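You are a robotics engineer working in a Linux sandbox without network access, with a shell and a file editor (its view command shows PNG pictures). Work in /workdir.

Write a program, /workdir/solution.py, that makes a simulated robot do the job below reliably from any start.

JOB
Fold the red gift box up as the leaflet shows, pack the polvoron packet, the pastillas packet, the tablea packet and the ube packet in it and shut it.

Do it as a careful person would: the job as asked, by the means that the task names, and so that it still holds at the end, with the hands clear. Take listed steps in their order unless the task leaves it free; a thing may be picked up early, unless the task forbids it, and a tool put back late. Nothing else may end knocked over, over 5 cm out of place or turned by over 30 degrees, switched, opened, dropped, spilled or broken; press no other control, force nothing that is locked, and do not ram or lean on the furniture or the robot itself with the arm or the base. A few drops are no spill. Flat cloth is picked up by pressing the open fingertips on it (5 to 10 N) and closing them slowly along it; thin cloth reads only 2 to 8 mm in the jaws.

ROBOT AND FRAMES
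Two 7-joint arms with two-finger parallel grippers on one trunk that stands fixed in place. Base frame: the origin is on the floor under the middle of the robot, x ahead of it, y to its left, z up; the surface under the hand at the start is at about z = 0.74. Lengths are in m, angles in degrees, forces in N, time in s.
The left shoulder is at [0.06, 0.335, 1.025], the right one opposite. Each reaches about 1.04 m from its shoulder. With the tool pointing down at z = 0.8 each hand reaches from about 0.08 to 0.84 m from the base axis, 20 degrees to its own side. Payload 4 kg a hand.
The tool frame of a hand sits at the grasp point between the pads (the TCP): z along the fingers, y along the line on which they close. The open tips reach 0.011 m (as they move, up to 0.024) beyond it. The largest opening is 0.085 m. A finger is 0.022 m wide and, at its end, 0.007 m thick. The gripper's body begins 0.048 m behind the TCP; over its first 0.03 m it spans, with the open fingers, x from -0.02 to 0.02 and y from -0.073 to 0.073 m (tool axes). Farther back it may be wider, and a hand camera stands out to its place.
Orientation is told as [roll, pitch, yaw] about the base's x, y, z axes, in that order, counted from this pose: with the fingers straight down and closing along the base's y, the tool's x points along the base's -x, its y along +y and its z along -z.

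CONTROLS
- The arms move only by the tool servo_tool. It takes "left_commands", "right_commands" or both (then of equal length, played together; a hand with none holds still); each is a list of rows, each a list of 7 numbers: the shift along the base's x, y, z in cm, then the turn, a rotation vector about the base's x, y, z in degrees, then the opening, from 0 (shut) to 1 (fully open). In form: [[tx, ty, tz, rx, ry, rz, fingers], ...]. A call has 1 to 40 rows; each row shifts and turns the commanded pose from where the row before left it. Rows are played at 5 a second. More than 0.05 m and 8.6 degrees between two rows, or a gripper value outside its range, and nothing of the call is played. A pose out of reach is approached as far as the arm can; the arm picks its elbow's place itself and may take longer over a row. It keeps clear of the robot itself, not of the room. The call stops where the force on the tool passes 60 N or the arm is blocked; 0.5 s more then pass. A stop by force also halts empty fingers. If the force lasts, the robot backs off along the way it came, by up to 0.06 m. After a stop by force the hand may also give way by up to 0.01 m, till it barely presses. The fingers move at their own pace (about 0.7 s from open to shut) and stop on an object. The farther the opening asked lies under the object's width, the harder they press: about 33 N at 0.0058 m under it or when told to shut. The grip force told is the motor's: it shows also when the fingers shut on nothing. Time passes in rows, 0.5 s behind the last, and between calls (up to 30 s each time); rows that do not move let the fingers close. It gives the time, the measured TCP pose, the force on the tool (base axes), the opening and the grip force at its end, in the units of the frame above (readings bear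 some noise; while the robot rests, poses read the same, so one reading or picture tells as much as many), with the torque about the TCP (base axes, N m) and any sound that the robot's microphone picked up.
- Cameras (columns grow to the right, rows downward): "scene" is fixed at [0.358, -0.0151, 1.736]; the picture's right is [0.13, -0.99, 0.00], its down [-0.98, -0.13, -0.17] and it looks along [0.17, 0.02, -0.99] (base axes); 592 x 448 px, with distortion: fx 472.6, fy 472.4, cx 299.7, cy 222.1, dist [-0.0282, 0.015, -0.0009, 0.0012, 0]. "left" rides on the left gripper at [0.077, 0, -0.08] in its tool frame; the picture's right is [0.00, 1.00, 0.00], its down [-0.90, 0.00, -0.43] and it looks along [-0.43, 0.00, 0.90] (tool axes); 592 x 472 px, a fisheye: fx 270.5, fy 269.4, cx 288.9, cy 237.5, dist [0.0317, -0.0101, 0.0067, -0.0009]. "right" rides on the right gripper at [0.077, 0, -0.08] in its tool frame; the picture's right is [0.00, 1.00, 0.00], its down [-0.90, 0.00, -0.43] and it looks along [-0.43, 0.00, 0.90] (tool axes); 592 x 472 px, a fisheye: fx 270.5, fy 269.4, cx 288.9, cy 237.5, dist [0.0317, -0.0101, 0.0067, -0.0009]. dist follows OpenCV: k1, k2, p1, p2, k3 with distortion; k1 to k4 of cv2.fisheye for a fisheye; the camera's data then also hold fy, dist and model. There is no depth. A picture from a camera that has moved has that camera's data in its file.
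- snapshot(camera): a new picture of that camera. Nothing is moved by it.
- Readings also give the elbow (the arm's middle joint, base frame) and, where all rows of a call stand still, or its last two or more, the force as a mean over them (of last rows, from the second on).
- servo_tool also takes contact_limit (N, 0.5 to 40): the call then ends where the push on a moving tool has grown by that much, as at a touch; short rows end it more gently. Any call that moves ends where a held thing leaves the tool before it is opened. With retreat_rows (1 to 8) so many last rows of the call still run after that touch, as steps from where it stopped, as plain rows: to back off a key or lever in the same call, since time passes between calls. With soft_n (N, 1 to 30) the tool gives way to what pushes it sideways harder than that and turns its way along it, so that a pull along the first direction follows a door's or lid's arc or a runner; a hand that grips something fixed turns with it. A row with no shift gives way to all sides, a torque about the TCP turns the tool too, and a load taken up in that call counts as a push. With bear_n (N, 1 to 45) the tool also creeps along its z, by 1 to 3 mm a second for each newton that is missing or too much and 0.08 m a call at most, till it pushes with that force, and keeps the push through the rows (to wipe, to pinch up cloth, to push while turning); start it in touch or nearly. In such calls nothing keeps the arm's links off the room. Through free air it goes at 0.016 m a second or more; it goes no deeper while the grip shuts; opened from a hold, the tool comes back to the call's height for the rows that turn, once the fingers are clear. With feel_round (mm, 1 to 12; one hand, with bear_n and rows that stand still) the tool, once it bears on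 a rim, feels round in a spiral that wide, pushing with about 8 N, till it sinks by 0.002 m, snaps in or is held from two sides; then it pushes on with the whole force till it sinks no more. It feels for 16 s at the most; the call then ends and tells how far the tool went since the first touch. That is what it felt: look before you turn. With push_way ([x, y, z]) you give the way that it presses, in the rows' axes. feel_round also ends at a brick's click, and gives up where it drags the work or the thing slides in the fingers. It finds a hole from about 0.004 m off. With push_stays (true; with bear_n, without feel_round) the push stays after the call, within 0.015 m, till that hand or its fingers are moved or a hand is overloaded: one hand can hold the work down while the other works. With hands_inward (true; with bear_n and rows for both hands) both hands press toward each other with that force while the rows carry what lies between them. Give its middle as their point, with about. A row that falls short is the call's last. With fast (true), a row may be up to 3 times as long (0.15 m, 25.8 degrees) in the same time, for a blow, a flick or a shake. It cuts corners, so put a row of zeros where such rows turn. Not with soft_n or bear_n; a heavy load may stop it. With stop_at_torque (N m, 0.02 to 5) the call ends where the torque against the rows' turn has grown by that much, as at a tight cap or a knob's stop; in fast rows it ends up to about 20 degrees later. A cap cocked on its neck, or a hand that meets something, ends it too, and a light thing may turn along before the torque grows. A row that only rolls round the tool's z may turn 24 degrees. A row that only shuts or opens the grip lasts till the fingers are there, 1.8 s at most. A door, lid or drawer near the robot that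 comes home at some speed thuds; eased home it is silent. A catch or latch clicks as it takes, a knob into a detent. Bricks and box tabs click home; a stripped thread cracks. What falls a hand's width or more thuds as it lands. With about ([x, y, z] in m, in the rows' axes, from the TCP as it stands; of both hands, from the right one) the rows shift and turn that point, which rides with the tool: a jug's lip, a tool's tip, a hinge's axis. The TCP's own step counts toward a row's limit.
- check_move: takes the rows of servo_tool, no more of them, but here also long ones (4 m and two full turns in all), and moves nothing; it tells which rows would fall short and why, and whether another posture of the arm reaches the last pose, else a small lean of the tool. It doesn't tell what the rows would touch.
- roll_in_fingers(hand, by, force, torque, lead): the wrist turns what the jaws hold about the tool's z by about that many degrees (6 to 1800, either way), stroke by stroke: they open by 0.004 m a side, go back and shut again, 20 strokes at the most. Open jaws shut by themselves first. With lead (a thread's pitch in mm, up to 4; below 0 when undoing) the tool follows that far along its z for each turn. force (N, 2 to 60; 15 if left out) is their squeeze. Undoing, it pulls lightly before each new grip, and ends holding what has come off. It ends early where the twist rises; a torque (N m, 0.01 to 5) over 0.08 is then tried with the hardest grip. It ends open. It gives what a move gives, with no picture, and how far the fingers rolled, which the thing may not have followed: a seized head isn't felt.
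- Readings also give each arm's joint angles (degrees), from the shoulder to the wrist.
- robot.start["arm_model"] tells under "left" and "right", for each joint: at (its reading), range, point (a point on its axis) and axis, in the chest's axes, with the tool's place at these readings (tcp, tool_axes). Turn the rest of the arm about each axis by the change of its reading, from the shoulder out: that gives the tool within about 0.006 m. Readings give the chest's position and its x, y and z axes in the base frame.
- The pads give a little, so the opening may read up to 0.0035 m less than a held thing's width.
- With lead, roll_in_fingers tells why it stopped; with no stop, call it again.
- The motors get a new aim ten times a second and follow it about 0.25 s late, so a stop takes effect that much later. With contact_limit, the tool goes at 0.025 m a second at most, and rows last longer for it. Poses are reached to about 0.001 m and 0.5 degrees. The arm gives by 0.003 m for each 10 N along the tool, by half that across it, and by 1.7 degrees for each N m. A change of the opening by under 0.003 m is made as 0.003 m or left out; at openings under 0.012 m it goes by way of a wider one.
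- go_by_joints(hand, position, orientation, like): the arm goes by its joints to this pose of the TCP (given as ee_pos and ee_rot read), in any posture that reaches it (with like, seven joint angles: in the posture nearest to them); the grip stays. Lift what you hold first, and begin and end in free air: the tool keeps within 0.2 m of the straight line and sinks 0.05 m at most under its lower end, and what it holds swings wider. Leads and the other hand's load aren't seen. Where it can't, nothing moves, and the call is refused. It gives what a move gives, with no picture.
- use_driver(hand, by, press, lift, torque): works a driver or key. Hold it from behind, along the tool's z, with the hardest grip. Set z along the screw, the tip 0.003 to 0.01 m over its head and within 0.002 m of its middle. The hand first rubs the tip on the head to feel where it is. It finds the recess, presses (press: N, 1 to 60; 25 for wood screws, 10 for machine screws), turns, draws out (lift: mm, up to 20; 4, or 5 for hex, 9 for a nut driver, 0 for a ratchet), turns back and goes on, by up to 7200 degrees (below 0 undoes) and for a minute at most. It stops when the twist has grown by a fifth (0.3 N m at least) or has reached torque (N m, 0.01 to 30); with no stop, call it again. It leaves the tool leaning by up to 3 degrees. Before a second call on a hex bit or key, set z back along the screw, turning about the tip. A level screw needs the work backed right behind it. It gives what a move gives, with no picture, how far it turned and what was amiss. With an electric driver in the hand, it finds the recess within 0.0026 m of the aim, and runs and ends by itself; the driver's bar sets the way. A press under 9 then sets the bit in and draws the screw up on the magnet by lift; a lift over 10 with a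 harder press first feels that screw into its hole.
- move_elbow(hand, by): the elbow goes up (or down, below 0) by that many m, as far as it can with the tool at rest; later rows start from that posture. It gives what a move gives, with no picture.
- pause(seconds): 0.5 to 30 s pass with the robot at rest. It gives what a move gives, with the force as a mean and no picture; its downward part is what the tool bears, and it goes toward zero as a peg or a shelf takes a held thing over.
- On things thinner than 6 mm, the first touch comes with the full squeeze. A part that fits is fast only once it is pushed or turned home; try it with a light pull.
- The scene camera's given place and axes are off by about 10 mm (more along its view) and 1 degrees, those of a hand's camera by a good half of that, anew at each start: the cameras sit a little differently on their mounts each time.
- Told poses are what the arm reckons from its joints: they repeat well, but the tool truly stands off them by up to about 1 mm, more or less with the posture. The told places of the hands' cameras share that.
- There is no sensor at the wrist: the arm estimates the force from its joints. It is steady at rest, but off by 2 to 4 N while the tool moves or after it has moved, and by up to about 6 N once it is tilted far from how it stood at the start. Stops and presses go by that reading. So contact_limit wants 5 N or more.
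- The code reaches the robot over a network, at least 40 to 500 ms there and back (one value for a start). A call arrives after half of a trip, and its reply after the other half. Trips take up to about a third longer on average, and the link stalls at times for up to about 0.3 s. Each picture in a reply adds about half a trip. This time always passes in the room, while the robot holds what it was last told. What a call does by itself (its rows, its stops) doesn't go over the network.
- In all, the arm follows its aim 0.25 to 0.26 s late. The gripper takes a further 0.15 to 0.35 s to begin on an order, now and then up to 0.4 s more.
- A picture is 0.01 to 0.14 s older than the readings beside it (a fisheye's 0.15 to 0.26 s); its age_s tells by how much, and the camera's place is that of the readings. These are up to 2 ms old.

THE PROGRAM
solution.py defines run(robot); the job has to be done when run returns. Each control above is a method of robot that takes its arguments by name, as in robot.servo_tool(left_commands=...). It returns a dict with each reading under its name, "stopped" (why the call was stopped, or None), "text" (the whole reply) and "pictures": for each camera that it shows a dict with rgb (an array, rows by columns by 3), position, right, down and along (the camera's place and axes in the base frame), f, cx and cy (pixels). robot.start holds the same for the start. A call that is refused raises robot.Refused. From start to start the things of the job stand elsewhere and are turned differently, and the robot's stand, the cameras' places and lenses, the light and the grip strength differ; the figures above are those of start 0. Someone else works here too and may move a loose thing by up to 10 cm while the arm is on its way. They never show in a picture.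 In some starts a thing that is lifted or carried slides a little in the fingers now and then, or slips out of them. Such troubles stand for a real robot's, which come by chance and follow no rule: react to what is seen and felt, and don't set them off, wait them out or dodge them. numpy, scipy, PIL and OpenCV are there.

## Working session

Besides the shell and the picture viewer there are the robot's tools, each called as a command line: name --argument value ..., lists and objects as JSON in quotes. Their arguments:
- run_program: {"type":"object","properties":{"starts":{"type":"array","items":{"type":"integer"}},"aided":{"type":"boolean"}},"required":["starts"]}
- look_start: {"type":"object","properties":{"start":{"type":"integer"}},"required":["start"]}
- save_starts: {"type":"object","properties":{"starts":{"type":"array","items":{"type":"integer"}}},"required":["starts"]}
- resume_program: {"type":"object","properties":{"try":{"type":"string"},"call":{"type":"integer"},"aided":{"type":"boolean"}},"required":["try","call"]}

Start 0 reads:
time_s: 0.0
left_ee_pos: [0.5222, 0.1496, 0.9814]
left_ee_rot: [0.0, 0.0, 0.0]
left_wrist_force: [0.0, 0.0, 0.0]
left_moment: [0.0, 0.0, 0.0]
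left_grip_width: 0.0851
left_gripper_force: 0.1
left_joint angles: [3.6, 31.5, -29.2, 80.3, 15.5, 72.2, 146.1]
left_elbow: [0.277, 0.3228, 1.385]
right_ee_pos: [0.4793, -0.2561, 0.9961]
right_ee_rot: [0.0, -0.1, 0.1]
right_wrist_force: [0.0, 0.0, 0.0]
right_moment: [0.0, 0.0, 0.0]
right_grip_width: 0.0851
right_gripper_force: 0.1
right_joint angles: [-25.6, 27.4, -53.3, 92.2, 22.9, 71.9, 148.3]
right_elbow: [0.227, -0.4188, 1.4009]
chest position: [0.0002, 0.0001, 1.0249]
chest axes: [[1.0, 0.0, 0.0], [0.0, 1.0, 0.0], [0.0, 0.0, 1.0]]
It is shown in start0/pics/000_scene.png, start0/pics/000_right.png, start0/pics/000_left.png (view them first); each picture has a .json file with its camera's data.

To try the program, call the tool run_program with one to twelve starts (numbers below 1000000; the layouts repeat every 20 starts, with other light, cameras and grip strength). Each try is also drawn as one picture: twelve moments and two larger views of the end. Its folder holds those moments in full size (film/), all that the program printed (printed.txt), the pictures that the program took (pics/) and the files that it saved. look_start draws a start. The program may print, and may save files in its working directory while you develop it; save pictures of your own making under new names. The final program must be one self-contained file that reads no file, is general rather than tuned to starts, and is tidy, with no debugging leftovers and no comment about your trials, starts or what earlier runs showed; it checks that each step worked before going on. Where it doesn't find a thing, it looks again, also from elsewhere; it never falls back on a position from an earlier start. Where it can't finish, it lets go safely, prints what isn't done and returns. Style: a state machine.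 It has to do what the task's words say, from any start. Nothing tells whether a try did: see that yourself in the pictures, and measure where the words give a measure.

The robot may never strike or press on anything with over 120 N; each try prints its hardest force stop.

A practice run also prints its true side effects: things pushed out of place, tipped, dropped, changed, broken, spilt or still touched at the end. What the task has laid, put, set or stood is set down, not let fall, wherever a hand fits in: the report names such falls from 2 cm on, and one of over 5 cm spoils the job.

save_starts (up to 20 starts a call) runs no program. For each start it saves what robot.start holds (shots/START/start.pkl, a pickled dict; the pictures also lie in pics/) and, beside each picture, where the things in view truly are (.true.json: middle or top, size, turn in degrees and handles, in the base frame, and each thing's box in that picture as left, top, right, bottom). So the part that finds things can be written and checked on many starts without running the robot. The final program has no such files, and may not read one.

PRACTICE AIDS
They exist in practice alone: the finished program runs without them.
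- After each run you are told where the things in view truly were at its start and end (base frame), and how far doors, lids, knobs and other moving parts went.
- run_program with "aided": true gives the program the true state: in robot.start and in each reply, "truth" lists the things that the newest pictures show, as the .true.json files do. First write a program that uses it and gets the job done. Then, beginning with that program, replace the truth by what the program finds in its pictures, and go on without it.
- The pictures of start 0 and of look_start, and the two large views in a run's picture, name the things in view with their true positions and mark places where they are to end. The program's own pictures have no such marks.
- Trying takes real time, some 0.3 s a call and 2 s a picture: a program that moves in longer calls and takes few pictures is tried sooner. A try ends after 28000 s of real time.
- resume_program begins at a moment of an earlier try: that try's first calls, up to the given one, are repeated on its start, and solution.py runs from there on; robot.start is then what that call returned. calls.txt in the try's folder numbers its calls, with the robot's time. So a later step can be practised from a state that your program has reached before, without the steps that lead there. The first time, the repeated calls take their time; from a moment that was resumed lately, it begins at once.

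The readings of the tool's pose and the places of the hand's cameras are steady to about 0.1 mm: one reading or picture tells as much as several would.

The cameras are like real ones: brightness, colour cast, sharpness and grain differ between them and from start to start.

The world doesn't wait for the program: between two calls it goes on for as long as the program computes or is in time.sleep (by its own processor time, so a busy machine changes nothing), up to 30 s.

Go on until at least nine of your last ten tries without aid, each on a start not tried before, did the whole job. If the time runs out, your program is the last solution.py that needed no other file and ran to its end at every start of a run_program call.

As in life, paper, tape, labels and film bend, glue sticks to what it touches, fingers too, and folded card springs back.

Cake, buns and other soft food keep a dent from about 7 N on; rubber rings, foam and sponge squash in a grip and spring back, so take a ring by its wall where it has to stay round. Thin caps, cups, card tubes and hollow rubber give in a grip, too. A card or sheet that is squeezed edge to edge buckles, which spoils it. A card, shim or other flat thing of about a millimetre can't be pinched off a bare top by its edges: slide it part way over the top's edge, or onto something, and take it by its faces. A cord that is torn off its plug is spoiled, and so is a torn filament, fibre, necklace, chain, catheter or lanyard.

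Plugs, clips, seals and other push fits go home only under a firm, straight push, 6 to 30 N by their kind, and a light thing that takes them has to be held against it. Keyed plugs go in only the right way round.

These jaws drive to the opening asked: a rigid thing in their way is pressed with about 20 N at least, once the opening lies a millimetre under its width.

```bash
cd /workdir; ls -laR . | head -50; cat start0/pics/*.json; nproc; free -g; python3 -c "import cv2, scipy, numpy, sys; print(cv2.__version__, scipy.__version__, numpy.__version__, sys.version)"
```

```text
.:
total 16
drwxr-xr-x  4 agent agent 4096 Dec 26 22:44 .
drwxr-xr-x 22 root  root  4096 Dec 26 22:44 ..
drwxr-xr-x  2 agent agent 4096 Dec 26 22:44 pics
drwxr-xr-x  3 agent agent 4096 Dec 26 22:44 start0

./pics:
total 8
drwxr-xr-x 2 agent agent 4096 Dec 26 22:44 .
drwxr-xr-x 4 agent agent 4096 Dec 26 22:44 ..

./start0:
total 12
drwxr-xr-x 3 agent agent 4096 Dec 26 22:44 .
drwxr-xr-x 4 agent agent 4096 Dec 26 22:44 ..
drwxr-xr-x 2 agent agent 4096 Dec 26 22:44 pics

./start0/pics:
total 1264
drwxr-xr-x 2 agent agent   4096 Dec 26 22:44 .
drwxr-xr-x 3 agent agent   4096 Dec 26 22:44 ..
-rw-r--r-- 1 agent agent    269 Jan  1  1970 000_left.json
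-rw-r--r-- 1 agent agent 419054 Jan  1  1970 000_left.png
-rw-r--r-- 1 agent agent    271 Jan  1  1970 000_right.json
-rw-r--r-- 1 agent agent 445899 Jan  1  1970 000_right.png
-rw-r--r-- 1 agent agent    272 Jan  1  1970 000_scene.json
-rw-r--r-- 1 agent agent 403793 Jan  1  1970 000_scene.png
{"position": [0.4453, 0.1491, 1.0613], "right": [0.0, 1.0, -0.001], "down": [0.9027, 0.0004, 0.4302], "along": [0.4302, -0.0009, -0.9027], "f": 270.5, "cx": 288.9, "cy": 237.5, "fy": 269.4, "dist": [0.0317, -0.0101, 0.0067, -0.0009], "model": "fisheye", "age_s": 0.243}{"position": [0.4018, -0.2556, 1.0762], "right": [-0.0019, 1.0, -0.0009], "down": [0.9022, 0.0022, 0.4313], "along": [0.4313, 0.0, -0.9022], "f": 270.5, "cx": 288.9, "cy": 237.5, "fy": 269.4, "dist": [0.0317, -0.0101, 0.0067, -0.0009], "model": "fisheye", "age_s": 0.248}{"position": [0.358, -0.0151, 1.736], "right": [0.134, -0.991, 0.0], "down": [-0.9767, -0.132, -0.1692], "along": [0.1677, 0.0227, -0.9856], "f": 472.6, "cx": 299.7, "cy": 222.1, "fy": 472.4, "dist": [-0.0282, 0.015, -0.0009, 0.0012, 0], "model": "radial", "age_s": 0.047}2
               total        used        free      shared  buff/cache   available
Mem:               3           0           3           0           0           3
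Swap:              0           0           0
4.12.0 1.16.1 2.3.5 3.13.15 (main, Aug  5 2026, 12:25:43) [GCC 15.3.0]
```

View /workdir/start0/pics/000_scene.png

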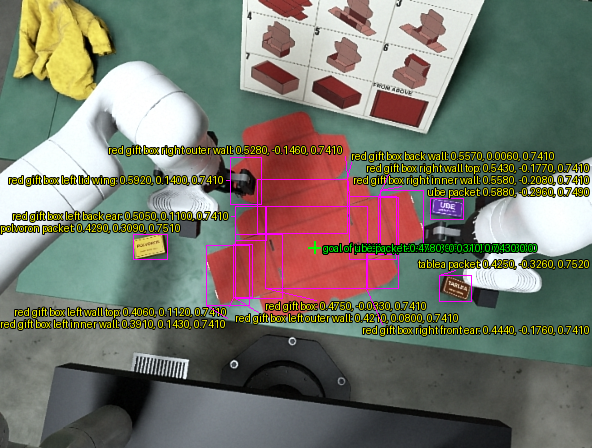

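View /workdir/start0/pics/000_right.png

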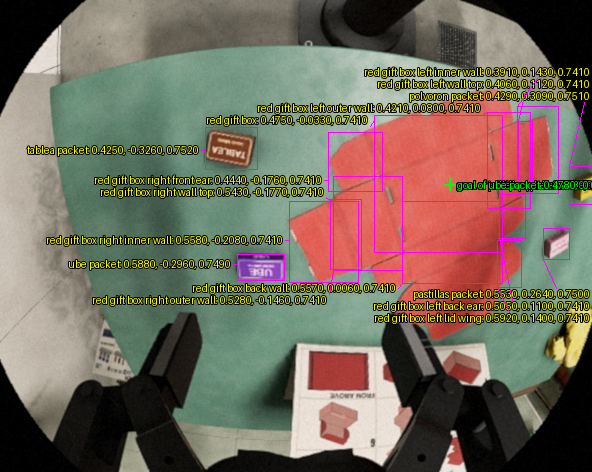

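View /workdir/start0/pics/000_left.png

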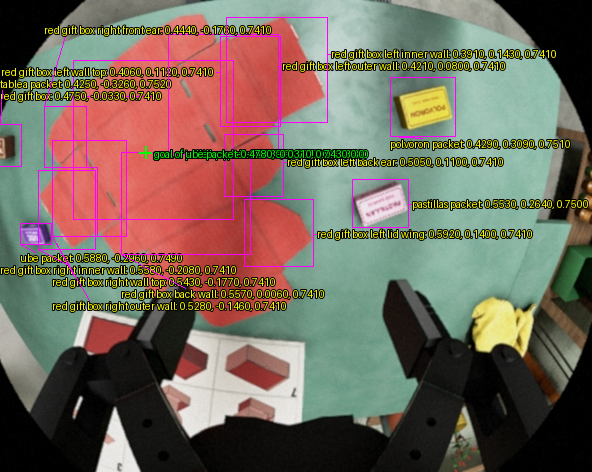

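save_starts --starts '[0,1,2,3,4,5,6,7,8,9,10,11,12,13,14,15,16,17,18,19]'

```text
shots/0: start.pkl, pics/000_scene.true.json, pics/000_right.true.json, pics/000_left.true.json
shots/1: start.pkl, pics/000_scene.true.json, pics/000_right.true.json, pics/000_left.true.json
shots/2: start.pkl, pics/000_scene.true.json, pics/000_right.true.json, pics/000_left.true.json
shots/3: start.pkl, pics/000_scene.true.json, pics/000_right.true.json, pics/000_left.true.json
shots/4: start.pkl, pics/000_scene.true.json, pics/000_right.true.json, pics/000_left.true.json
shots/5: start.pkl, pics/000_scene.true.json, pics/000_right.true.json, pics/000_left.true.json
shots/6: start.pkl, pics/000_scene.true.json, pics/000_right.true.json, pics/000_left.true.json
shots/7: start.pkl, pics/000_scene.true.json, pics/000_right.true.json, pics/000_left.true.json
shots/8: start.pkl, pics/000_scene.true.json, pics/000_right.true.json, pics/000_left.true.json
shots/9: start.pkl, pics/000_scene.true.json, pics/000_right.true.json, pics/000_left.true.json
shots/10: start.pkl, pics/000_scene.true.json, pics/000_right.true.json, pics/000_left.true.json
shots/11: start.pkl, pics/000_scene.true.json, pics/000_right.true.json, pics/000_left.true.json
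shots/12: start.pkl, pics/000_scene.true.json, pics/000_right.true.json, pics/000_left.true.json
shots/13: start.pkl, pics/000_scene.true.json, pics/000_right.true.json, pics/000_left.true.json
shots/14: start.pkl, pics/000_scene.true.json, pics/000_right.true.json, pics/000_left.true.json
shots/15: start.pkl, pics/000_scene.true.json, pics/000_right.true.json, pics/000_left.true.json
shots/16: start.pkl, pics/000_scene.true.json, pics/000_right.true.json, pics/000_left.true.json
shots/17: start.pkl, pics/000_scene.true.json, pics/000_right.true.json, pics/000_left.true.json
shots/18: start.pkl, pics/000_scene.true.json, pics/000_right.true.json, pics/000_left.true.json
shots/19: start.pkl, pics/000_scene.true.json, pics/000_right.true.json, pics/000_left.true.json
```

```bash
cd /workdir; ls -la shots/0 shots/0/pics; cat shots/0/pics/000_scene.true.json; echo; cat shots/0/pics/000_left.true.json; echo; python3 -c "
import pickle
s=pickle.load(open('shots/0/start.pkl','rb'))
for k,v in s.items():
    if k=='pictures':
        for c,p in v.items(): print(c,{a:(b if a!='rgb' else b.shape) for a,b in p.items()})
    else: print(k,v)
"
```

```text
shots/0:
total 2432
drwxr-xr-x  3 agent agent    4096 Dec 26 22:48 .
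drwxr-xr-x 22 agent agent    4096 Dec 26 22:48 ..
drwxr-xr-x  2 agent agent    4096 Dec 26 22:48 pics
-rw-r--r--  1 agent agent 2477129 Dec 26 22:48 start.pkl

shots/0/pics:
total 1236
drwxr-xr-x 2 agent agent   4096 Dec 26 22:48 .
drwxr-xr-x 3 agent agent   4096 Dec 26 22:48 ..
-rw-r--r-- 1 agent agent    269 Jan  1  1970 000_left.json
-rw-r--r-- 1 agent agent 404107 Jan  1  1970 000_left.png
-rw-r--r-- 1 agent agent   3350 Jan  1  1970 000_left.true.json
-rw-r--r-- 1 agent agent    271 Jan  1  1970 000_right.json
-rw-r--r-- 1 agent agent 436072 Jan  1  1970 000_right.png
-rw-r--r-- 1 agent agent   3366 Jan  1  1970 000_right.true.json
-rw-r--r-- 1 agent agent    272 Jan  1  1970 000_scene.json
-rw-r--r-- 1 agent agent 388802 Jan  1  1970 000_scene.png
-rw-r--r-- 1 agent agent   3337 Jan  1  1970 000_scene.true.json
{"time_s": 0.0, "things": [{"name": "red gift box", "centre": [0.475, -0.033, 0.741], "size": [0.186, 0.118, 0.003], "yaw": -65.0, "tilt": 0, "foot_top_z": [0.74, 0.743], "box": [265, 206, 367, 288]}, {"name": "polvoron packet", "centre": [0.429, 0.309, 0.751], "size": [0.062, 0.04, 0.022], "yaw": -70.0, "tilt": 0, "foot_top_z": [0.74, 0.762], "box": [133, 234, 167, 259]}, {"name": "red gift box inside", "top": [0.478, -0.031, 0.743], "size": [0.142, 0.091], "yaw": -65.0}, {"name": "pastillas packet", "centre": [0.553, 0.264, 0.75], "size": [0.06, 0.036, 0.02], "yaw": -67.0, "tilt": 0, "foot_top_z": [0.74, 0.76]}, {"name": "tablea packet", "centre": [0.425, -0.326, 0.752], "size": [0.052, 0.036, 0.024], "yaw": -103.0, "tilt": 0, "foot_top_z": [0.74, 0.764], "box": [439, 275, 471, 301]}, {"name": "ube packet", "centre": [0.588, -0.296, 0.749], "size": [0.064, 0.032, 0.018], "yaw": -91.0, "tilt": 0, "foot_top_z": [0.74, 0.758], "box": [430, 198, 463, 219]}, {"name":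 "red gift box left back ear", "centre": [0.505, 0.11, 0.741], "handles": [[0.493, 0.127, 0.741]], "moves": "turns", "axis": [0.9, 0.43, 0.0], "pivot": [0.519, 0.088, 0.741], "now": 0.0, "shut_open": [90.0, 0.0], "box": [235, 206, 266, 240]}, {"name": "red gift box left lid wing", "centre": [0.592, 0.14, 0.741], "handles": [[0.593, 0.165, 0.741]], "moves": "turns", "axis": [0.9, 0.43, 0.0], "pivot": [0.6, 0.118, 0.741], "now": 0.0, "shut_open": [90.0, 0.0], "box": [230, 157, 261, 204]}, {"name": "red gift box left wall top", "centre": [0.406, 0.112, 0.741], "moves": "turns", "axis": [0.9, 0.43, 0.0], "pivot": [0.408, 0.108, 0.741], "now": 0.0, "shut_open": [90.0, 0.0], "box": [233, 244, 252, 297]}, {"name": "red gift box left outer wall", "centre": [0.421, 0.08, 0.741], "moves": "turns", "axis": [0.9, 0.43, 0.0], "pivot": [0.435, 0.051, 0.741], "now": -0.0, "shut_open": [90.0, 0.0], "box": [235, 234, 282, 298]}, {"name": "red gift box right front ear", "centre": [0.444, -0.176, 0.741], "handles": [[0.456, -0.193, 0.741]], "moves": "turns", "axis": [-0.9, -0.43, 0.0], "pivot": [0.431, -0.153, 0.741], "now": -0.0, "shut_open": [90.0, 0.0], "box": [366, 254, 398, 288]}, {"name": "red gift box right inner wall", "centre": [0.558, -0.208, 0.741], "handles": [[0.568, -0.229, 0.741]], "moves": "turns", "axis": [-0.9, -0.43, 0.0], "pivot": [0.545, -0.18, 0.741], "now": 0.0, "shut_open": [90.0, 0.0], "box": [380, 190, 423, 248]}, {"name": "red gift box left inner wall", "centre": [0.391, 0.143, 0.741], "handles": [[0.381, 0.164, 0.741]], "moves": "turns", "axis": [0.9, 0.43, 0.0], "pivot": [0.405, 0.114, 0.741], "now": 0.0, "shut_open": [90.0, 0.0], "box": [206, 245, 249, 305]}, {"name": "red gift box right wall top", "centre": [0.543, -0.177, 0.741], "moves": "turns", "axis": [-0.9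, -0.43, 0.0], "pivot": [0.542, -0.174, 0.741], "now": 0.0, "shut_open": [90.0, 0.0], "box": [378, 197, 398, 249]}, {"name": "red gift box back wall", "centre": [0.557, 0.006, 0.741], "moves": "turns", "axis": [0.43, -0.9, 0.0], "pivot": [0.528, -0.008, 0.741], "now": -0.0, "shut_open": [90.0, 0.0], "box": [257, 179, 347, 233]}, {"name": "red gift box right outer wall", "centre": [0.528, -0.146, 0.741], "moves": "turns", "axis": [-0.9, -0.43, 0.0], "pivot": [0.515, -0.117, 0.741], "now": -0.0, "shut_open": [90.0, 0.0], "box": [349, 196, 396, 259]}]}
{"time_s": 0.0, "things": [{"name": "red gift box", "centre": [0.475, -0.033, 0.741], "size": [0.186, 0.118, 0.003], "yaw": -65.0, "tilt": 0, "foot_top_z": [0.74, 0.743], "box": [73, 60, 233, 219]}, {"name": "polvoron packet", "centre": [0.429, 0.309, 0.751], "size": [0.062, 0.04, 0.022], "yaw": -70.0, "tilt": 0, "foot_top_z": [0.74, 0.762], "box": [390, 77, 455, 136]}, {"name": "red gift box inside", "top": [0.478, -0.031, 0.743], "size": [0.142, 0.091], "yaw": -65.0}, {"name": "pastillas packet", "centre": [0.553, 0.264, 0.75], "size": [0.06, 0.036, 0.02], "yaw": -67.0, "tilt": 0, "foot_top_z": [0.74, 0.76], "box": [352, 179, 408, 227]}, {"name": "tablea packet", "centre": [0.425, -0.326, 0.752], "size": [0.052, 0.036, 0.024], "yaw": -103.0, "tilt": 0, "foot_top_z": [0.74, 0.764], "box": [-16, 124, 21, 166]}, {"name": "ube packet", "centre": [0.588, -0.296, 0.749], "size": [0.064, 0.032, 0.018], "yaw": -91.0, "tilt": 0, "foot_top_z": [0.74, 0.758], "box": [20, 223, 51, 244]}, {"name": "red gift box left back ear", "centre": [0.505, 0.11, 0.741], "handles": [[0.493, 0.127, 0.741]], "moves": "turns", "axis": [0.9, 0.43, 0.0], "pivot": [0.519, 0.088, 0.741], "now": 0.0, "shut_open": [90.0, 0.0], "box": [224, 134, 283, 196]}, {"name":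 "red gift box left lid wing", "centre": [0.592, 0.14, 0.741], "handles": [[0.593, 0.165, 0.741]], "moves": "turns", "axis": [0.9, 0.43, 0.0], "pivot": [0.6, 0.118, 0.741], "now": 0.0, "shut_open": [90.0, 0.0], "box": [244, 199, 313, 266]}, {"name": "red gift box left wall top", "centre": [0.406, 0.112, 0.741], "moves": "turns", "axis": [0.9, 0.43, 0.0], "pivot": [0.408, 0.108, 0.741], "now": 0.0, "shut_open": [90.0, 0.0], "box": [220, 36, 280, 126]}, {"name": "red gift box left outer wall", "centre": [0.421, 0.08, 0.741], "moves": "turns", "axis": [0.9, 0.43, 0.0], "pivot": [0.435, 0.051, 0.741], "now": -0.0, "shut_open": [90.0, 0.0], "box": [168, 34, 278, 154]}, {"name": "red gift box right front ear", "centre": [0.444, -0.176, 0.741], "handles": [[0.456, -0.193, 0.741]], "moves": "turns", "axis": [-0.9, -0.43, 0.0], "pivot": [0.431, -0.153, 0.741], "now": -0.0, "shut_open": [90.0, 0.0], "box": [44, 106, 86, 167]}, {"name": "red gift box right inner wall", "centre": [0.558, -0.208, 0.741], "handles": [[0.568, -0.229, 0.741]], "moves": "turns", "axis": [-0.9, -0.43, 0.0], "pivot": [0.545, -0.18, 0.741], "now": 0.0, "shut_open": [90.0, 0.0], "box": [38, 170, 95, 249]}, {"name": "red gift box left inner wall", "centre": [0.391, 0.143, 0.741], "handles": [[0.381, 0.164, 0.741]], "moves": "turns", "axis": [0.9, 0.43, 0.0], "pivot": [0.405, 0.114, 0.741], "now": 0.0, "shut_open": [90.0, 0.0], "box": [226, 17, 327, 122]}, {"name": "red gift box right wall top", "centre": [0.543, -0.177, 0.741], "moves": "turns", "axis": [-0.9, -0.43, 0.0], "pivot": [0.542, -0.174, 0.741], "now": 0.0, "shut_open": [90.0, 0.0], "box": [52, 167, 97, 236]}, {"name": "red gift box back wall", "centre": [0.557, 0.006, 0.741], "moves": "turns", "axis": [0.43, -0.9, 0.0], "pivot": [0.528, -0.008, 0.741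], "now": -0.0, "shut_open": [90.0, 0.0], "box": [121, 152, 250, 254]}, {"name": "red gift box right outer wall", "centre": [0.528, -0.146, 0.741], "moves": "turns", "axis": [-0.9, -0.43, 0.0], "pivot": [0.515, -0.117, 0.741], "now": -0.0, "shut_open": [90.0, 0.0], "box": [52, 140, 126, 236]}]}
stopped None
text time_s: 0.0
left_ee_pos: [0.5222, 0.1496, 0.9814]
left_ee_rot: [0.0, 0.0, 0.0]
left_wrist_force: [0.0, 0.0, 0.0]
left_moment: [0.0, 0.0, 0.0]
left_grip_width: 0.0851
left_gripper_force: 0.1
left_joint angles: [3.6, 31.5, -29.2, 80.3, 15.5, 72.2, 146.1]
left_elbow: [0.277, 0.3228, 1.385]
right_ee_pos: [0.4793, -0.2561, 0.9961]
right_ee_rot: [0.0, -0.1, 0.1]
right_wrist_force: [0.0, 0.0, 0.0]
right_moment: [0.0, 0.0, 0.0]
right_grip_width: 0.0851
right_gripper_force: 0.1
right_joint angles: [-25.6, 27.4, -53.3, 92.2, 22.9, 71.9, 148.3]
right_elbow: [0.227, -0.4188, 1.4009]
chest position: [0.0002, 0.0001, 1.0249]
chest axes: [[1.0, 0.0, 0.0], [0.0, 1.0, 0.0], [0.0, 0.0, 1.0]]
time_s 0.0
left_ee_pos [0.5222, 0.1496, 0.9814]
left_ee_rot [0.0, 0.0, 0.0]
left_wrist_force [0.0, 0.0, 0.0]
left_moment [0.0, 0.0, 0.0]
left_grip_width 0.0851
left_gripper_force 0.1
left_joint angles [3.6, 31.5, -29.2, 80.3, 15.5, 72.2, 146.1]
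left_elbow [0.277, 0.3228, 1.385]
right_ee_pos [0.4793, -0.2561, 0.9961]
right_ee_rot [0.0, -0.1, 0.1]
right_wrist_force [0.0, 0.0, 0.0]
right_moment [0.0, 0.0, 0.0]
right_grip_width 0.0851
right_gripper_force 0.1
right_joint angles [-25.6, 27.4, -53.3, 92.2, 22.9, 71.9, 148.3]
right_elbow [0.227, -0.4188, 1.4009]
chest position [0.0002, 0.0001, 1.0249]
chest axes [[1.0, 0.0, 0.0], [0.0, 1.0, 0.0], [0.0, 0.0, 1.0]]
scene {'position': array([ 0.358 , -0.0151,  1.736 ]), 'right': array([ 0.134, -0.991,  0.   ]), 'down': array([-0.9767, -0.132 , -0.1692]), 'along': array([ 0.1677,  0.0227, -0.9856]), 'f': 472.6, 'cx': 299.7, 'cy': 222.1, 'fy': 472.4, 'dist': array([-0.0282,  0.015 , -0.0009,  0.0012,  0.    ]), 'model': 'radial', 'age_s': 0.047, 'rgb': (448, 592, 3)}
right {'position': array([ 0.4018, -0.2556,  1.0762]), 'right': array([-1.9e-03,  1.0e+00, -9.0e-04]), 'down': array([0.9022, 0.0022, 0.4313]), 'along': array([ 0.4313,  0.    , -0.9022]), 'f': 270.5, 'cx': 288.9, 'cy': 237.5, 'fy': 269.4, 'dist': array([ 0.0317, -0.0101,  0.0067, -0.0009]), 'model': 'fisheye', 'age_s': 0.248, 'rgb': (472, 592, 3)}
left {'position': array([0.4453, 0.1491, 1.0613]), 'right': array([ 0.   ,  1.   , -0.001]), 'down': array([9.027e-01, 4.000e-04, 4.302e-01]), 'along': array([ 4.302e-01, -9.000e-04, -9.027e-01]), 'f': 270.5, 'cx': 288.9, 'cy': 237.5, 'fy': 269.4, 'dist': array([ 0.0317, -0.0101,  0.0067, -0.0009]), 'model': 'fisheye', 'age_s': 0.243, 'rgb': (472, 592, 3)}
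arm_model {'left': {'at': [3.56, 31.46, -29.23, 80.33, 15.53, 72.15, 146.06], 'range': [[-175.0, 175.0], [-126.0, 126.0], [-175.0, 175.0], [2.0, 145.0], [-175.0, 175.0], [-117.0, 117.0], [-175.0, 175.0]], 'point': [[0.06, 0.33, -0.1284], [0.0603, 0.3354, 0.0], [0.1703, 0.3349, 0.1794], [0.2769, 0.3227, 0.3605], [0.4386, 0.2065, 0.2984], [0.5222, 0.1501, 0.266], [0.5222, 0.1499, 0.0986]], 'axis': [[0.0, 0.0, -1.0], [0.0621, 0.9981, 0.0], [0.521, -0.0324, 0.853], [0.4699, 0.8451, -0.2549], [0.7899, -0.5315, -0.3058], [0.5582, 0.8297, 0.0], [0.0006, -0.0004, -1.0]], 'slides': [False, False, False, False, False, False, False], 'tcp': [0.5223, 0.1498, -0.0435], 'tool_axes': [[-1.0, -0.0001, -0.0006], [-0.0001, 1.0, -0.0004], [0.0006, -0.0004, -1.0]]}, 'right': {'at': [-25.6, 27.44, -53.28, 92.21, 22.92, 71.92, 148.31], 'range': [[-175.0, 175.0], [-126.0, 126.0], [-175.0, 175.0], [2.0, 145.0], [-175.0, 175.0], [-117.0, 117.0], [-175.0, 175.0]], 'point': [[0.06, -0.33, -0.1284], [0.0577, -0.3348, 0.0], [0.1423, -0.3825, 0.1867], [0.2273, -0.419, 0.3758], [0.3933, -0.3092, 0.3136], [0.4789, -0.256, 0.2809], [0.479, -0.2559, 0.1134]], 'axis': [[0.0, 0.0, 1.0], [0.4322, 0.9018, 0.0], [-0.4155, 0.1991, -0.8875], [-0.3832, 0.8466, 0.3693], [-0.8083, -0.5009, 0.3095], [-0.5271, 0.8498, -0.0011], [-0.0014, 0.0004, 1.0]], 'slides': [False, False, False, False, False, False, False], 'tcp': [0.4792, -0.256, -0.0286], 'tool_axes': [[-1.0, -0.002, -0.0014], [-0.002, 1.0, -0.0004], [0.0014, -0.0004, -1.0]]}}
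```

```bash
cd /workdir; mkdir -p dev; python3 -c "
import cv2, numpy as np
ims=[cv2.imread(f'shots/{i}/pics/000_scene.png') for i in range(20)]
for k in range(0,20,6):
    sub=ims[k:k+6]
    while len(sub)<6: sub.append(np.zeros_like(ims[0]))
    m=np.vstack([np.hstack(sub[:3]),np.hstack(sub[3:])])
    cv2.imwrite(f'dev/scenes{k}.png',m)
"
python3 - <<'E'
import json
for i in range(20):
    T={}
    for c in ['scene','left','right']:
        for t in json.load(open(f'/workdir/shots/{i}/pics/000_{c}.true.json'))['things']:
            T[t['name']]=t
    b=T['red gift box']
    print(i,b['centre'],b['size'],b['yaw'],T['red gift box inside']['size'])
    for n in ['polvoron','pastillas','tablea','ube']:
        t=T.get(n+' packet')
        print('     ',n,t and (t['centre'],t['size'],t['yaw']))
    print('    ',[k for k in T if 'packet' not in k])
E
```

```text
0 [0.475, -0.033, 0.741] [0.186, 0.118, 0.003] -65.0 [0.142, 0.091]
      polvoron ([0.429, 0.309, 0.751], [0.062, 0.04, 0.022], -70.0)
      pastillas ([0.553, 0.264, 0.75], [0.06, 0.036, 0.02], -67.0)
      tablea ([0.425, -0.326, 0.752], [0.052, 0.036, 0.024], -103.0)
      ube ([0.588, -0.296, 0.749], [0.064, 0.032, 0.018], -91.0)
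     ['red gift box', 'red gift box inside', 'red gift box left back ear', 'red gift box left lid wing', 'red gift box left wall top', 'red gift box left outer wall', 'red gift box right front ear', 'red gift box right inner wall', 'red gift box left inner wall', 'red gift box right wall top', 'red gift box back wall', 'red gift box right outer wall']
1 [0.476, 0.006, 0.741] [0.186, 0.118, 0.003] -93.0 [0.142, 0.091]
      polvoron ([0.434, 0.3, 0.751], [0.062, 0.04, 0.022], -98.0)
      pastillas ([0.599, 0.321, 0.75], [0.06, 0.036, 0.02], -95.0)
      tablea ([0.449, -0.297, 0.752], [0.052, 0.036, 0.024], -86.0)
      ube ([0.56, -0.273, 0.749], [0.064, 0.032, 0.018], -115.0)
     ['red gift box', 'red gift box inside', 'red gift box left inner wall', 'red gift box left wall top', 'red gift box left outer wall', 'red gift box left back ear', 'red gift box left front ear', 'red gift box right inner wall', 'red gift box right wall top', 'red gift box right outer wall', 'red gift box right back ear', 'red gift box left lid wing']
2 [0.382, -0.087, 0.741] [0.186, 0.118, 0.003] -74.0 [0.142, 0.091]
      polvoron ([0.343, 0.259, 0.751], [0.062, 0.04, 0.022], -89.0)
      pastillas ([0.509, 0.231, 0.75], [0.06, 0.036, 0.02], -82.0)
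      tablea ([0.372, -0.383, 0.752], [0.052, 0.036, 0.024], -97.0)
      ube ([0.46, -0.382, 0.749], [0.064, 0.032, 0.018], -99.0)
     ['red gift box', 'red gift box inside', 'red gift box right inner wall', 'red gift box right wall top', 'red gift box left back ear', 'red gift box right outer wall', 'red gift box left lid wing', 'red gift box right back ear', 'red gift box left wall top', 'red gift box left inner wall', 'red gift box left outer wall', 'red gift box right front ear']
3 [0.386, -0.012, 0.741] [0.186, 0.118, 0.003] -121.0 [0.142, 0.091]
      polvoron ([0.41, 0.255, 0.751], [0.062, 0.04, 0.022], -90.0)
      pastillas ([0.546, 0.291, 0.75], [0.06, 0.036, 0.02], -97.0)
      tablea ([0.408, -0.313, 0.752], [0.052, 0.036, 0.024], -86.0)
      ube ([0.559, -0.287, 0.749], [0.064, 0.032, 0.018], -85.0)
     ['red gift box', 'red gift box inside', 'red gift box right lid wing', 'red gift box right back ear', 'red gift box lid', 'red gift box tuck flap', 'red gift box left wall top', 'red gift box left outer wall', 'red gift box left inner wall', 'red gift box left front ear', 'red gift box back wall', 'red gift box right wall top']
4 [0.444, -0.114, 0.741] [0.186, 0.118, 0.003] -95.0 [0.142, 0.091]
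      polvoron ([0.424, 0.207, 0.751], [0.062, 0.04, 0.022], -91.0)
      pastillas ([0.575, 0.189, 0.75], [0.06, 0.036, 0.02], -76.0)
      tablea ([0.426, -0.402, 0.752], [0.052, 0.036, 0.024], -113.0)
      ube ([0.576, -0.42, 0.749], [0.064, 0.032, 0.018], -92.0)
     ['red gift box', 'red gift box inside', 'red gift box left inner wall', 'red gift box left back ear', 'red gift box left wall top', 'red gift box left outer wall', 'red gift box left lid wing', 'red gift box left front ear', 'red gift box back wall', 'red gift box right inner wall', 'red gift box lid', 'red gift box right wall top']
5 [0.528, 0.028, 0.741] [0.186, 0.118, 0.003] -120.0 [0.142, 0.091]
      polvoron ([0.529, 0.338, 0.751], [0.062, 0.04, 0.022], -84.0)
      pastillas ([0.621, 0.348, 0.75], [0.06, 0.036, 0.02], -102.0)
      tablea ([0.512, -0.257, 0.752], [0.052, 0.036, 0.024], -76.0)
      ube ([0.659, -0.282, 0.749], [0.064, 0.032, 0.018], -98.0)
     ['red gift box', 'red gift box inside', 'red gift box left inner wall', 'red gift box left front ear', 'red gift box left wall top', 'red gift box left outer wall', 'red gift box right wall top', 'red gift box right inner wall', 'red gift box right outer wall', 'red gift box right front ear', 'red gift box right back ear', 'red gift box left back ear']
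6 [0.534, -0.063, 0.741] [0.186, 0.118, 0.003] -71.0 [0.142, 0.091]
      polvoron ([0.523, 0.215, 0.751], [0.062, 0.04, 0.022], -93.0)
      pastillas ([0.631, 0.227, 0.75], [0.06, 0.036, 0.02], -77.0)
      tablea ([0.49, -0.368, 0.752], [0.052, 0.036, 0.024], -122.0)
      ube ([0.602, -0.356, 0.749], [0.064, 0.032, 0.018], -96.0)
     ['red gift box', 'red gift box inside', 'red gift box right inner wall', 'red gift box right front ear', 'red gift box right wall top', 'red gift box right outer wall', 'red gift box left inner wall', 'red gift box left wall top', 'red gift box left outer wall', 'red gift box left front ear', 'red gift box left back ear', 'red gift box right back ear']
7 [0.511, -0.038, 0.741] [0.186, 0.118, 0.003] -70.0 [0.142, 0.091]
      polvoron ([0.496, 0.303, 0.751], [0.062, 0.04, 0.022], -105.0)
      pastillas ([0.646, 0.299, 0.75], [0.06, 0.036, 0.02], -88.0)
      tablea ([0.495, -0.328, 0.752], [0.052, 0.036, 0.024], -54.0)
      ube ([0.648, -0.307, 0.749], [0.064, 0.032, 0.018], -89.0)
     ['red gift box', 'red gift box inside', 'red gift box right front ear', 'red gift box right inner wall', 'red gift box right wall top', 'red gift box right outer wall', 'red gift box left inner wall', 'red gift box left wall top', 'red gift box left outer wall', 'red gift box left front ear', 'red gift box front wall', 'red gift box left back ear']
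8 [0.485, -0.081, 0.741] [0.186, 0.118, 0.003] -80.0 [0.142, 0.091]
      polvoron ([0.447, 0.241, 0.751], [0.062, 0.04, 0.022], -118.0)
      pastillas ([0.568, 0.211, 0.75], [0.06, 0.036, 0.02], -94.0)
      tablea ([0.443, -0.353, 0.752], [0.052, 0.036, 0.024], -104.0)
      ube ([0.563, -0.381, 0.749], [0.064, 0.032, 0.018], -69.0)
     ['red gift box', 'red gift box inside', 'red gift box right inner wall', 'red gift box right wall top', 'red gift box right front ear', 'red gift box right outer wall', 'red gift box left wall top', 'red gift box left inner wall', 'red gift box left outer wall', 'red gift box left front ear', 'red gift box right back ear', 'red gift box left back ear']
9 [0.433, 0.035, 0.741] [0.186, 0.118, 0.003] -105.0 [0.142, 0.091]
      polvoron ([0.463, 0.344, 0.751], [0.062, 0.04, 0.022], -96.0)
      pastillas ([0.591, 0.296, 0.75], [0.06, 0.036, 0.02], -116.0)
      tablea ([0.444, -0.277, 0.752], [0.052, 0.036, 0.024], -122.0)
      ube ([0.556, -0.255, 0.749], [0.064, 0.032, 0.018], -78.0)
     ['red gift box', 'red gift box inside', 'red gift box right back ear', 'red gift box right lid wing', 'red gift box right wall top', 'red gift box right outer wall', 'red gift box right inner wall', 'red gift box back wall', 'red gift box lid', 'red gift box tuck flap', 'red gift box left outer wall', 'red gift box left wall top']
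10 [0.417, -0.008, 0.741] [0.186, 0.118, 0.003] -120.0 [0.142, 0.091]
      polvoron ([0.422, 0.264, 0.751], [0.062, 0.04, 0.022], -91.0)
      pastillas ([0.534, 0.246, 0.75], [0.06, 0.036, 0.02], -105.0)
      tablea ([0.388, -0.314, 0.752], [0.052, 0.036, 0.024], -80.0)
      ube ([0.511, -0.325, 0.749], [0.064, 0.032, 0.018], -77.0)
     ['red gift box', 'red gift box inside', 'red gift box left inner wall', 'red gift box left wall top', 'red gift box left outer wall', 'red gift box left back ear', 'red gift box left front ear', 'red gift box left lid wing', 'red gift box back wall', 'red gift box front wall', 'red gift box right lid wing', 'red gift box lid']
11 [0.429, -0.093, 0.741] [0.186, 0.118, 0.003] -86.0 [0.142, 0.091]
      polvoron ([0.377, 0.235, 0.751], [0.062, 0.04, 0.022], -96.0)
      pastillas ([0.52, 0.2, 0.75], [0.06, 0.036, 0.02], -90.0)
      tablea ([0.404, -0.392, 0.752], [0.052, 0.036, 0.024], -71.0)
      ube ([0.533, -0.369, 0.749], [0.064, 0.032, 0.018], -78.0)
     ['red gift box', 'red gift box inside', 'red gift box left back ear', 'red gift box left inner wall', 'red gift box right inner wall', 'red gift box left wall top', 'red gift box left lid wing', 'red gift box right wall top', 'red gift box left outer wall', 'red gift box right outer wall', 'red gift box right back ear', 'red gift box right lid wing']
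12 [0.429, 0.022, 0.741] [0.186, 0.118, 0.003] -61.0 [0.142, 0.091]
      polvoron ([0.405, 0.324, 0.751], [0.062, 0.04, 0.022], -89.0)
      pastillas ([0.547, 0.298, 0.75], [0.06, 0.036, 0.02], -68.0)
      tablea ([0.416, -0.26, 0.752], [0.052, 0.036, 0.024], -84.0)
      ube ([0.52, -0.262, 0.749], [0.064, 0.032, 0.018], -93.0)
     ['red gift box', 'red gift box inside', 'red gift box left lid wing', 'red gift box left back ear', 'red gift box lid', 'red gift box left wall top', 'red gift box left outer wall', 'red gift box back wall', 'red gift box left inner wall', 'red gift box tuck flap', 'red gift box right front ear', 'red gift box left front ear']
13 [0.485, 0.007, 0.741] [0.186, 0.118, 0.003] -73.0 [0.142, 0.091]
      polvoron ([0.427, 0.298, 0.751], [0.062, 0.04, 0.022], -102.0)
      pastillas ([0.563, 0.249, 0.75], [0.06, 0.036, 0.02], -120.0)
      tablea ([0.451, -0.318, 0.752], [0.052, 0.036, 0.024], -115.0)
      ube ([0.607, -0.338, 0.749], [0.064, 0.032, 0.018], -78.0)
     ['red gift box', 'red gift box inside', 'red gift box right inner wall', 'red gift box right wall top', 'red gift box right front ear', 'red gift box right outer wall', 'red gift box left inner wall', 'red gift box left wall top', 'red gift box left back ear', 'red gift box left outer wall', 'red gift box left lid wing', 'red gift box right back ear']
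14 [0.506, 0.009, 0.741] [0.186, 0.118, 0.003] -81.0 [0.142, 0.091]
      polvoron ([0.523, 0.308, 0.751], [0.062, 0.04, 0.022], -90.0)
      pastillas ([0.651, 0.298, 0.75], [0.06, 0.036, 0.02], -63.0)
      tablea ([0.496, -0.282, 0.752], [0.052, 0.036, 0.024], -84.0)
      ube ([0.629, -0.246, 0.749], [0.064, 0.032, 0.018], -93.0)
     ['red gift box', 'red gift box inside', 'red gift box right inner wall', 'red gift box right wall top', 'red gift box right outer wall', 'red gift box right front ear', 'red gift box right back ear', 'red gift box front wall', 'red gift box right lid wing', 'red gift box back wall', 'red gift box left wall top', 'red gift box left inner wall']
15 [0.446, -0.003, 0.741] [0.186, 0.118, 0.003] -51.0 [0.142, 0.091]
      polvoron ([0.454, 0.28, 0.751], [0.062, 0.04, 0.022], -105.0)
      pastillas ([0.594, 0.297, 0.75], [0.06, 0.036, 0.02], -82.0)
      tablea ([0.47, -0.318, 0.752], [0.052, 0.036, 0.024], -94.0)
      ube ([0.572, -0.293, 0.749], [0.064, 0.032, 0.018], -99.0)
     ['red gift box', 'red gift box inside', 'red gift box left lid wing', 'red gift box left back ear', 'red gift box lid', 'red gift box back wall', 'red gift box tuck flap', 'red gift box left outer wall', 'red gift box left wall top', 'red gift box right front ear', 'red gift box left inner wall', 'red gift box right inner wall']
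16 [0.342, 0.099, 0.741] [0.186, 0.118, 0.003] -111.0 [0.142, 0.091]
      polvoron ([0.375, 0.387, 0.751], [0.062, 0.04, 0.022], -98.0)
      pastillas ([0.5, 0.387, 0.75], [0.06, 0.036, 0.02], -115.0)
      tablea ([0.37, -0.21, 0.752], [0.052, 0.036, 0.024], -79.0)
      ube ([0.496, -0.181, 0.749], [0.064, 0.032, 0.018], -76.0)
     ['red gift box', 'red gift box inside', 'red gift box right lid wing', 'red gift box right back ear', 'red gift box lid', 'red gift box back wall', 'red gift box tuck flap', 'red gift box right outer wall', 'red gift box left inner wall', 'red gift box right wall top', 'red gift box right inner wall', 'red gift box left wall top']
17 [0.359, 0.045, 0.741] [0.186, 0.118, 0.003] -113.0 [0.142, 0.091]
      polvoron ([0.333, 0.332, 0.751], [0.062, 0.04, 0.022], -94.0)
      pastillas ([0.478, 0.338, 0.75], [0.06, 0.036, 0.02], -81.0)
      tablea ([0.352, -0.267, 0.752], [0.052, 0.036, 0.024], -83.0)
      ube ([0.51, -0.28, 0.749], [0.064, 0.032, 0.018], -107.0)
     ['red gift box', 'red gift box inside', 'red gift box right lid wing', 'red gift box tuck flap', 'red gift box lid', 'red gift box right back ear', 'red gift box left inner wall', 'red gift box left wall top', 'red gift box back wall', 'red gift box left outer wall', 'red gift box left back ear', 'red gift box left front ear']
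18 [0.387, -0.064, 0.741] [0.186, 0.118, 0.003] -60.0 [0.142, 0.091]
      polvoron ([0.357, 0.24, 0.751], [0.062, 0.04, 0.022], -90.0)
      pastillas ([0.481, 0.241, 0.75], [0.06, 0.036, 0.02], -119.0)
      tablea ([0.347, -0.374, 0.752], [0.052, 0.036, 0.024], -112.0)
      ube ([0.475, -0.356, 0.749], [0.064, 0.032, 0.018], -102.0)
     ['red gift box', 'red gift box inside', 'red gift box right inner wall', 'red gift box right wall top', 'red gift box right outer wall', 'red gift box right front ear', 'red gift box right back ear', 'red gift box right lid wing', 'red gift box front wall', 'red gift box back wall', 'red gift box left lid wing', 'red gift box left back ear']
19 [0.44, -0.142, 0.741] [0.186, 0.118, 0.003] -85.0 [0.142, 0.091]
      polvoron ([0.464, 0.196, 0.751], [0.062, 0.04, 0.022], -79.0)
      pastillas ([0.606, 0.179, 0.75], [0.06, 0.036, 0.02], -76.0)
      tablea ([0.473, -0.427, 0.752], [0.052, 0.036, 0.024], -80.0)
      ube ([0.608, -0.421, 0.749], [0.064, 0.032, 0.018], -76.0)
     ['red gift box', 'red gift box inside', 'red gift box left inner wall', 'red gift box left wall top', 'red gift box left outer wall', 'red gift box left back ear', 'red gift box left front ear', 'red gift box left lid wing', 'red gift box back wall', 'red gift box right inner wall', 'red gift box right wall top', 'red gift box front wall']
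```

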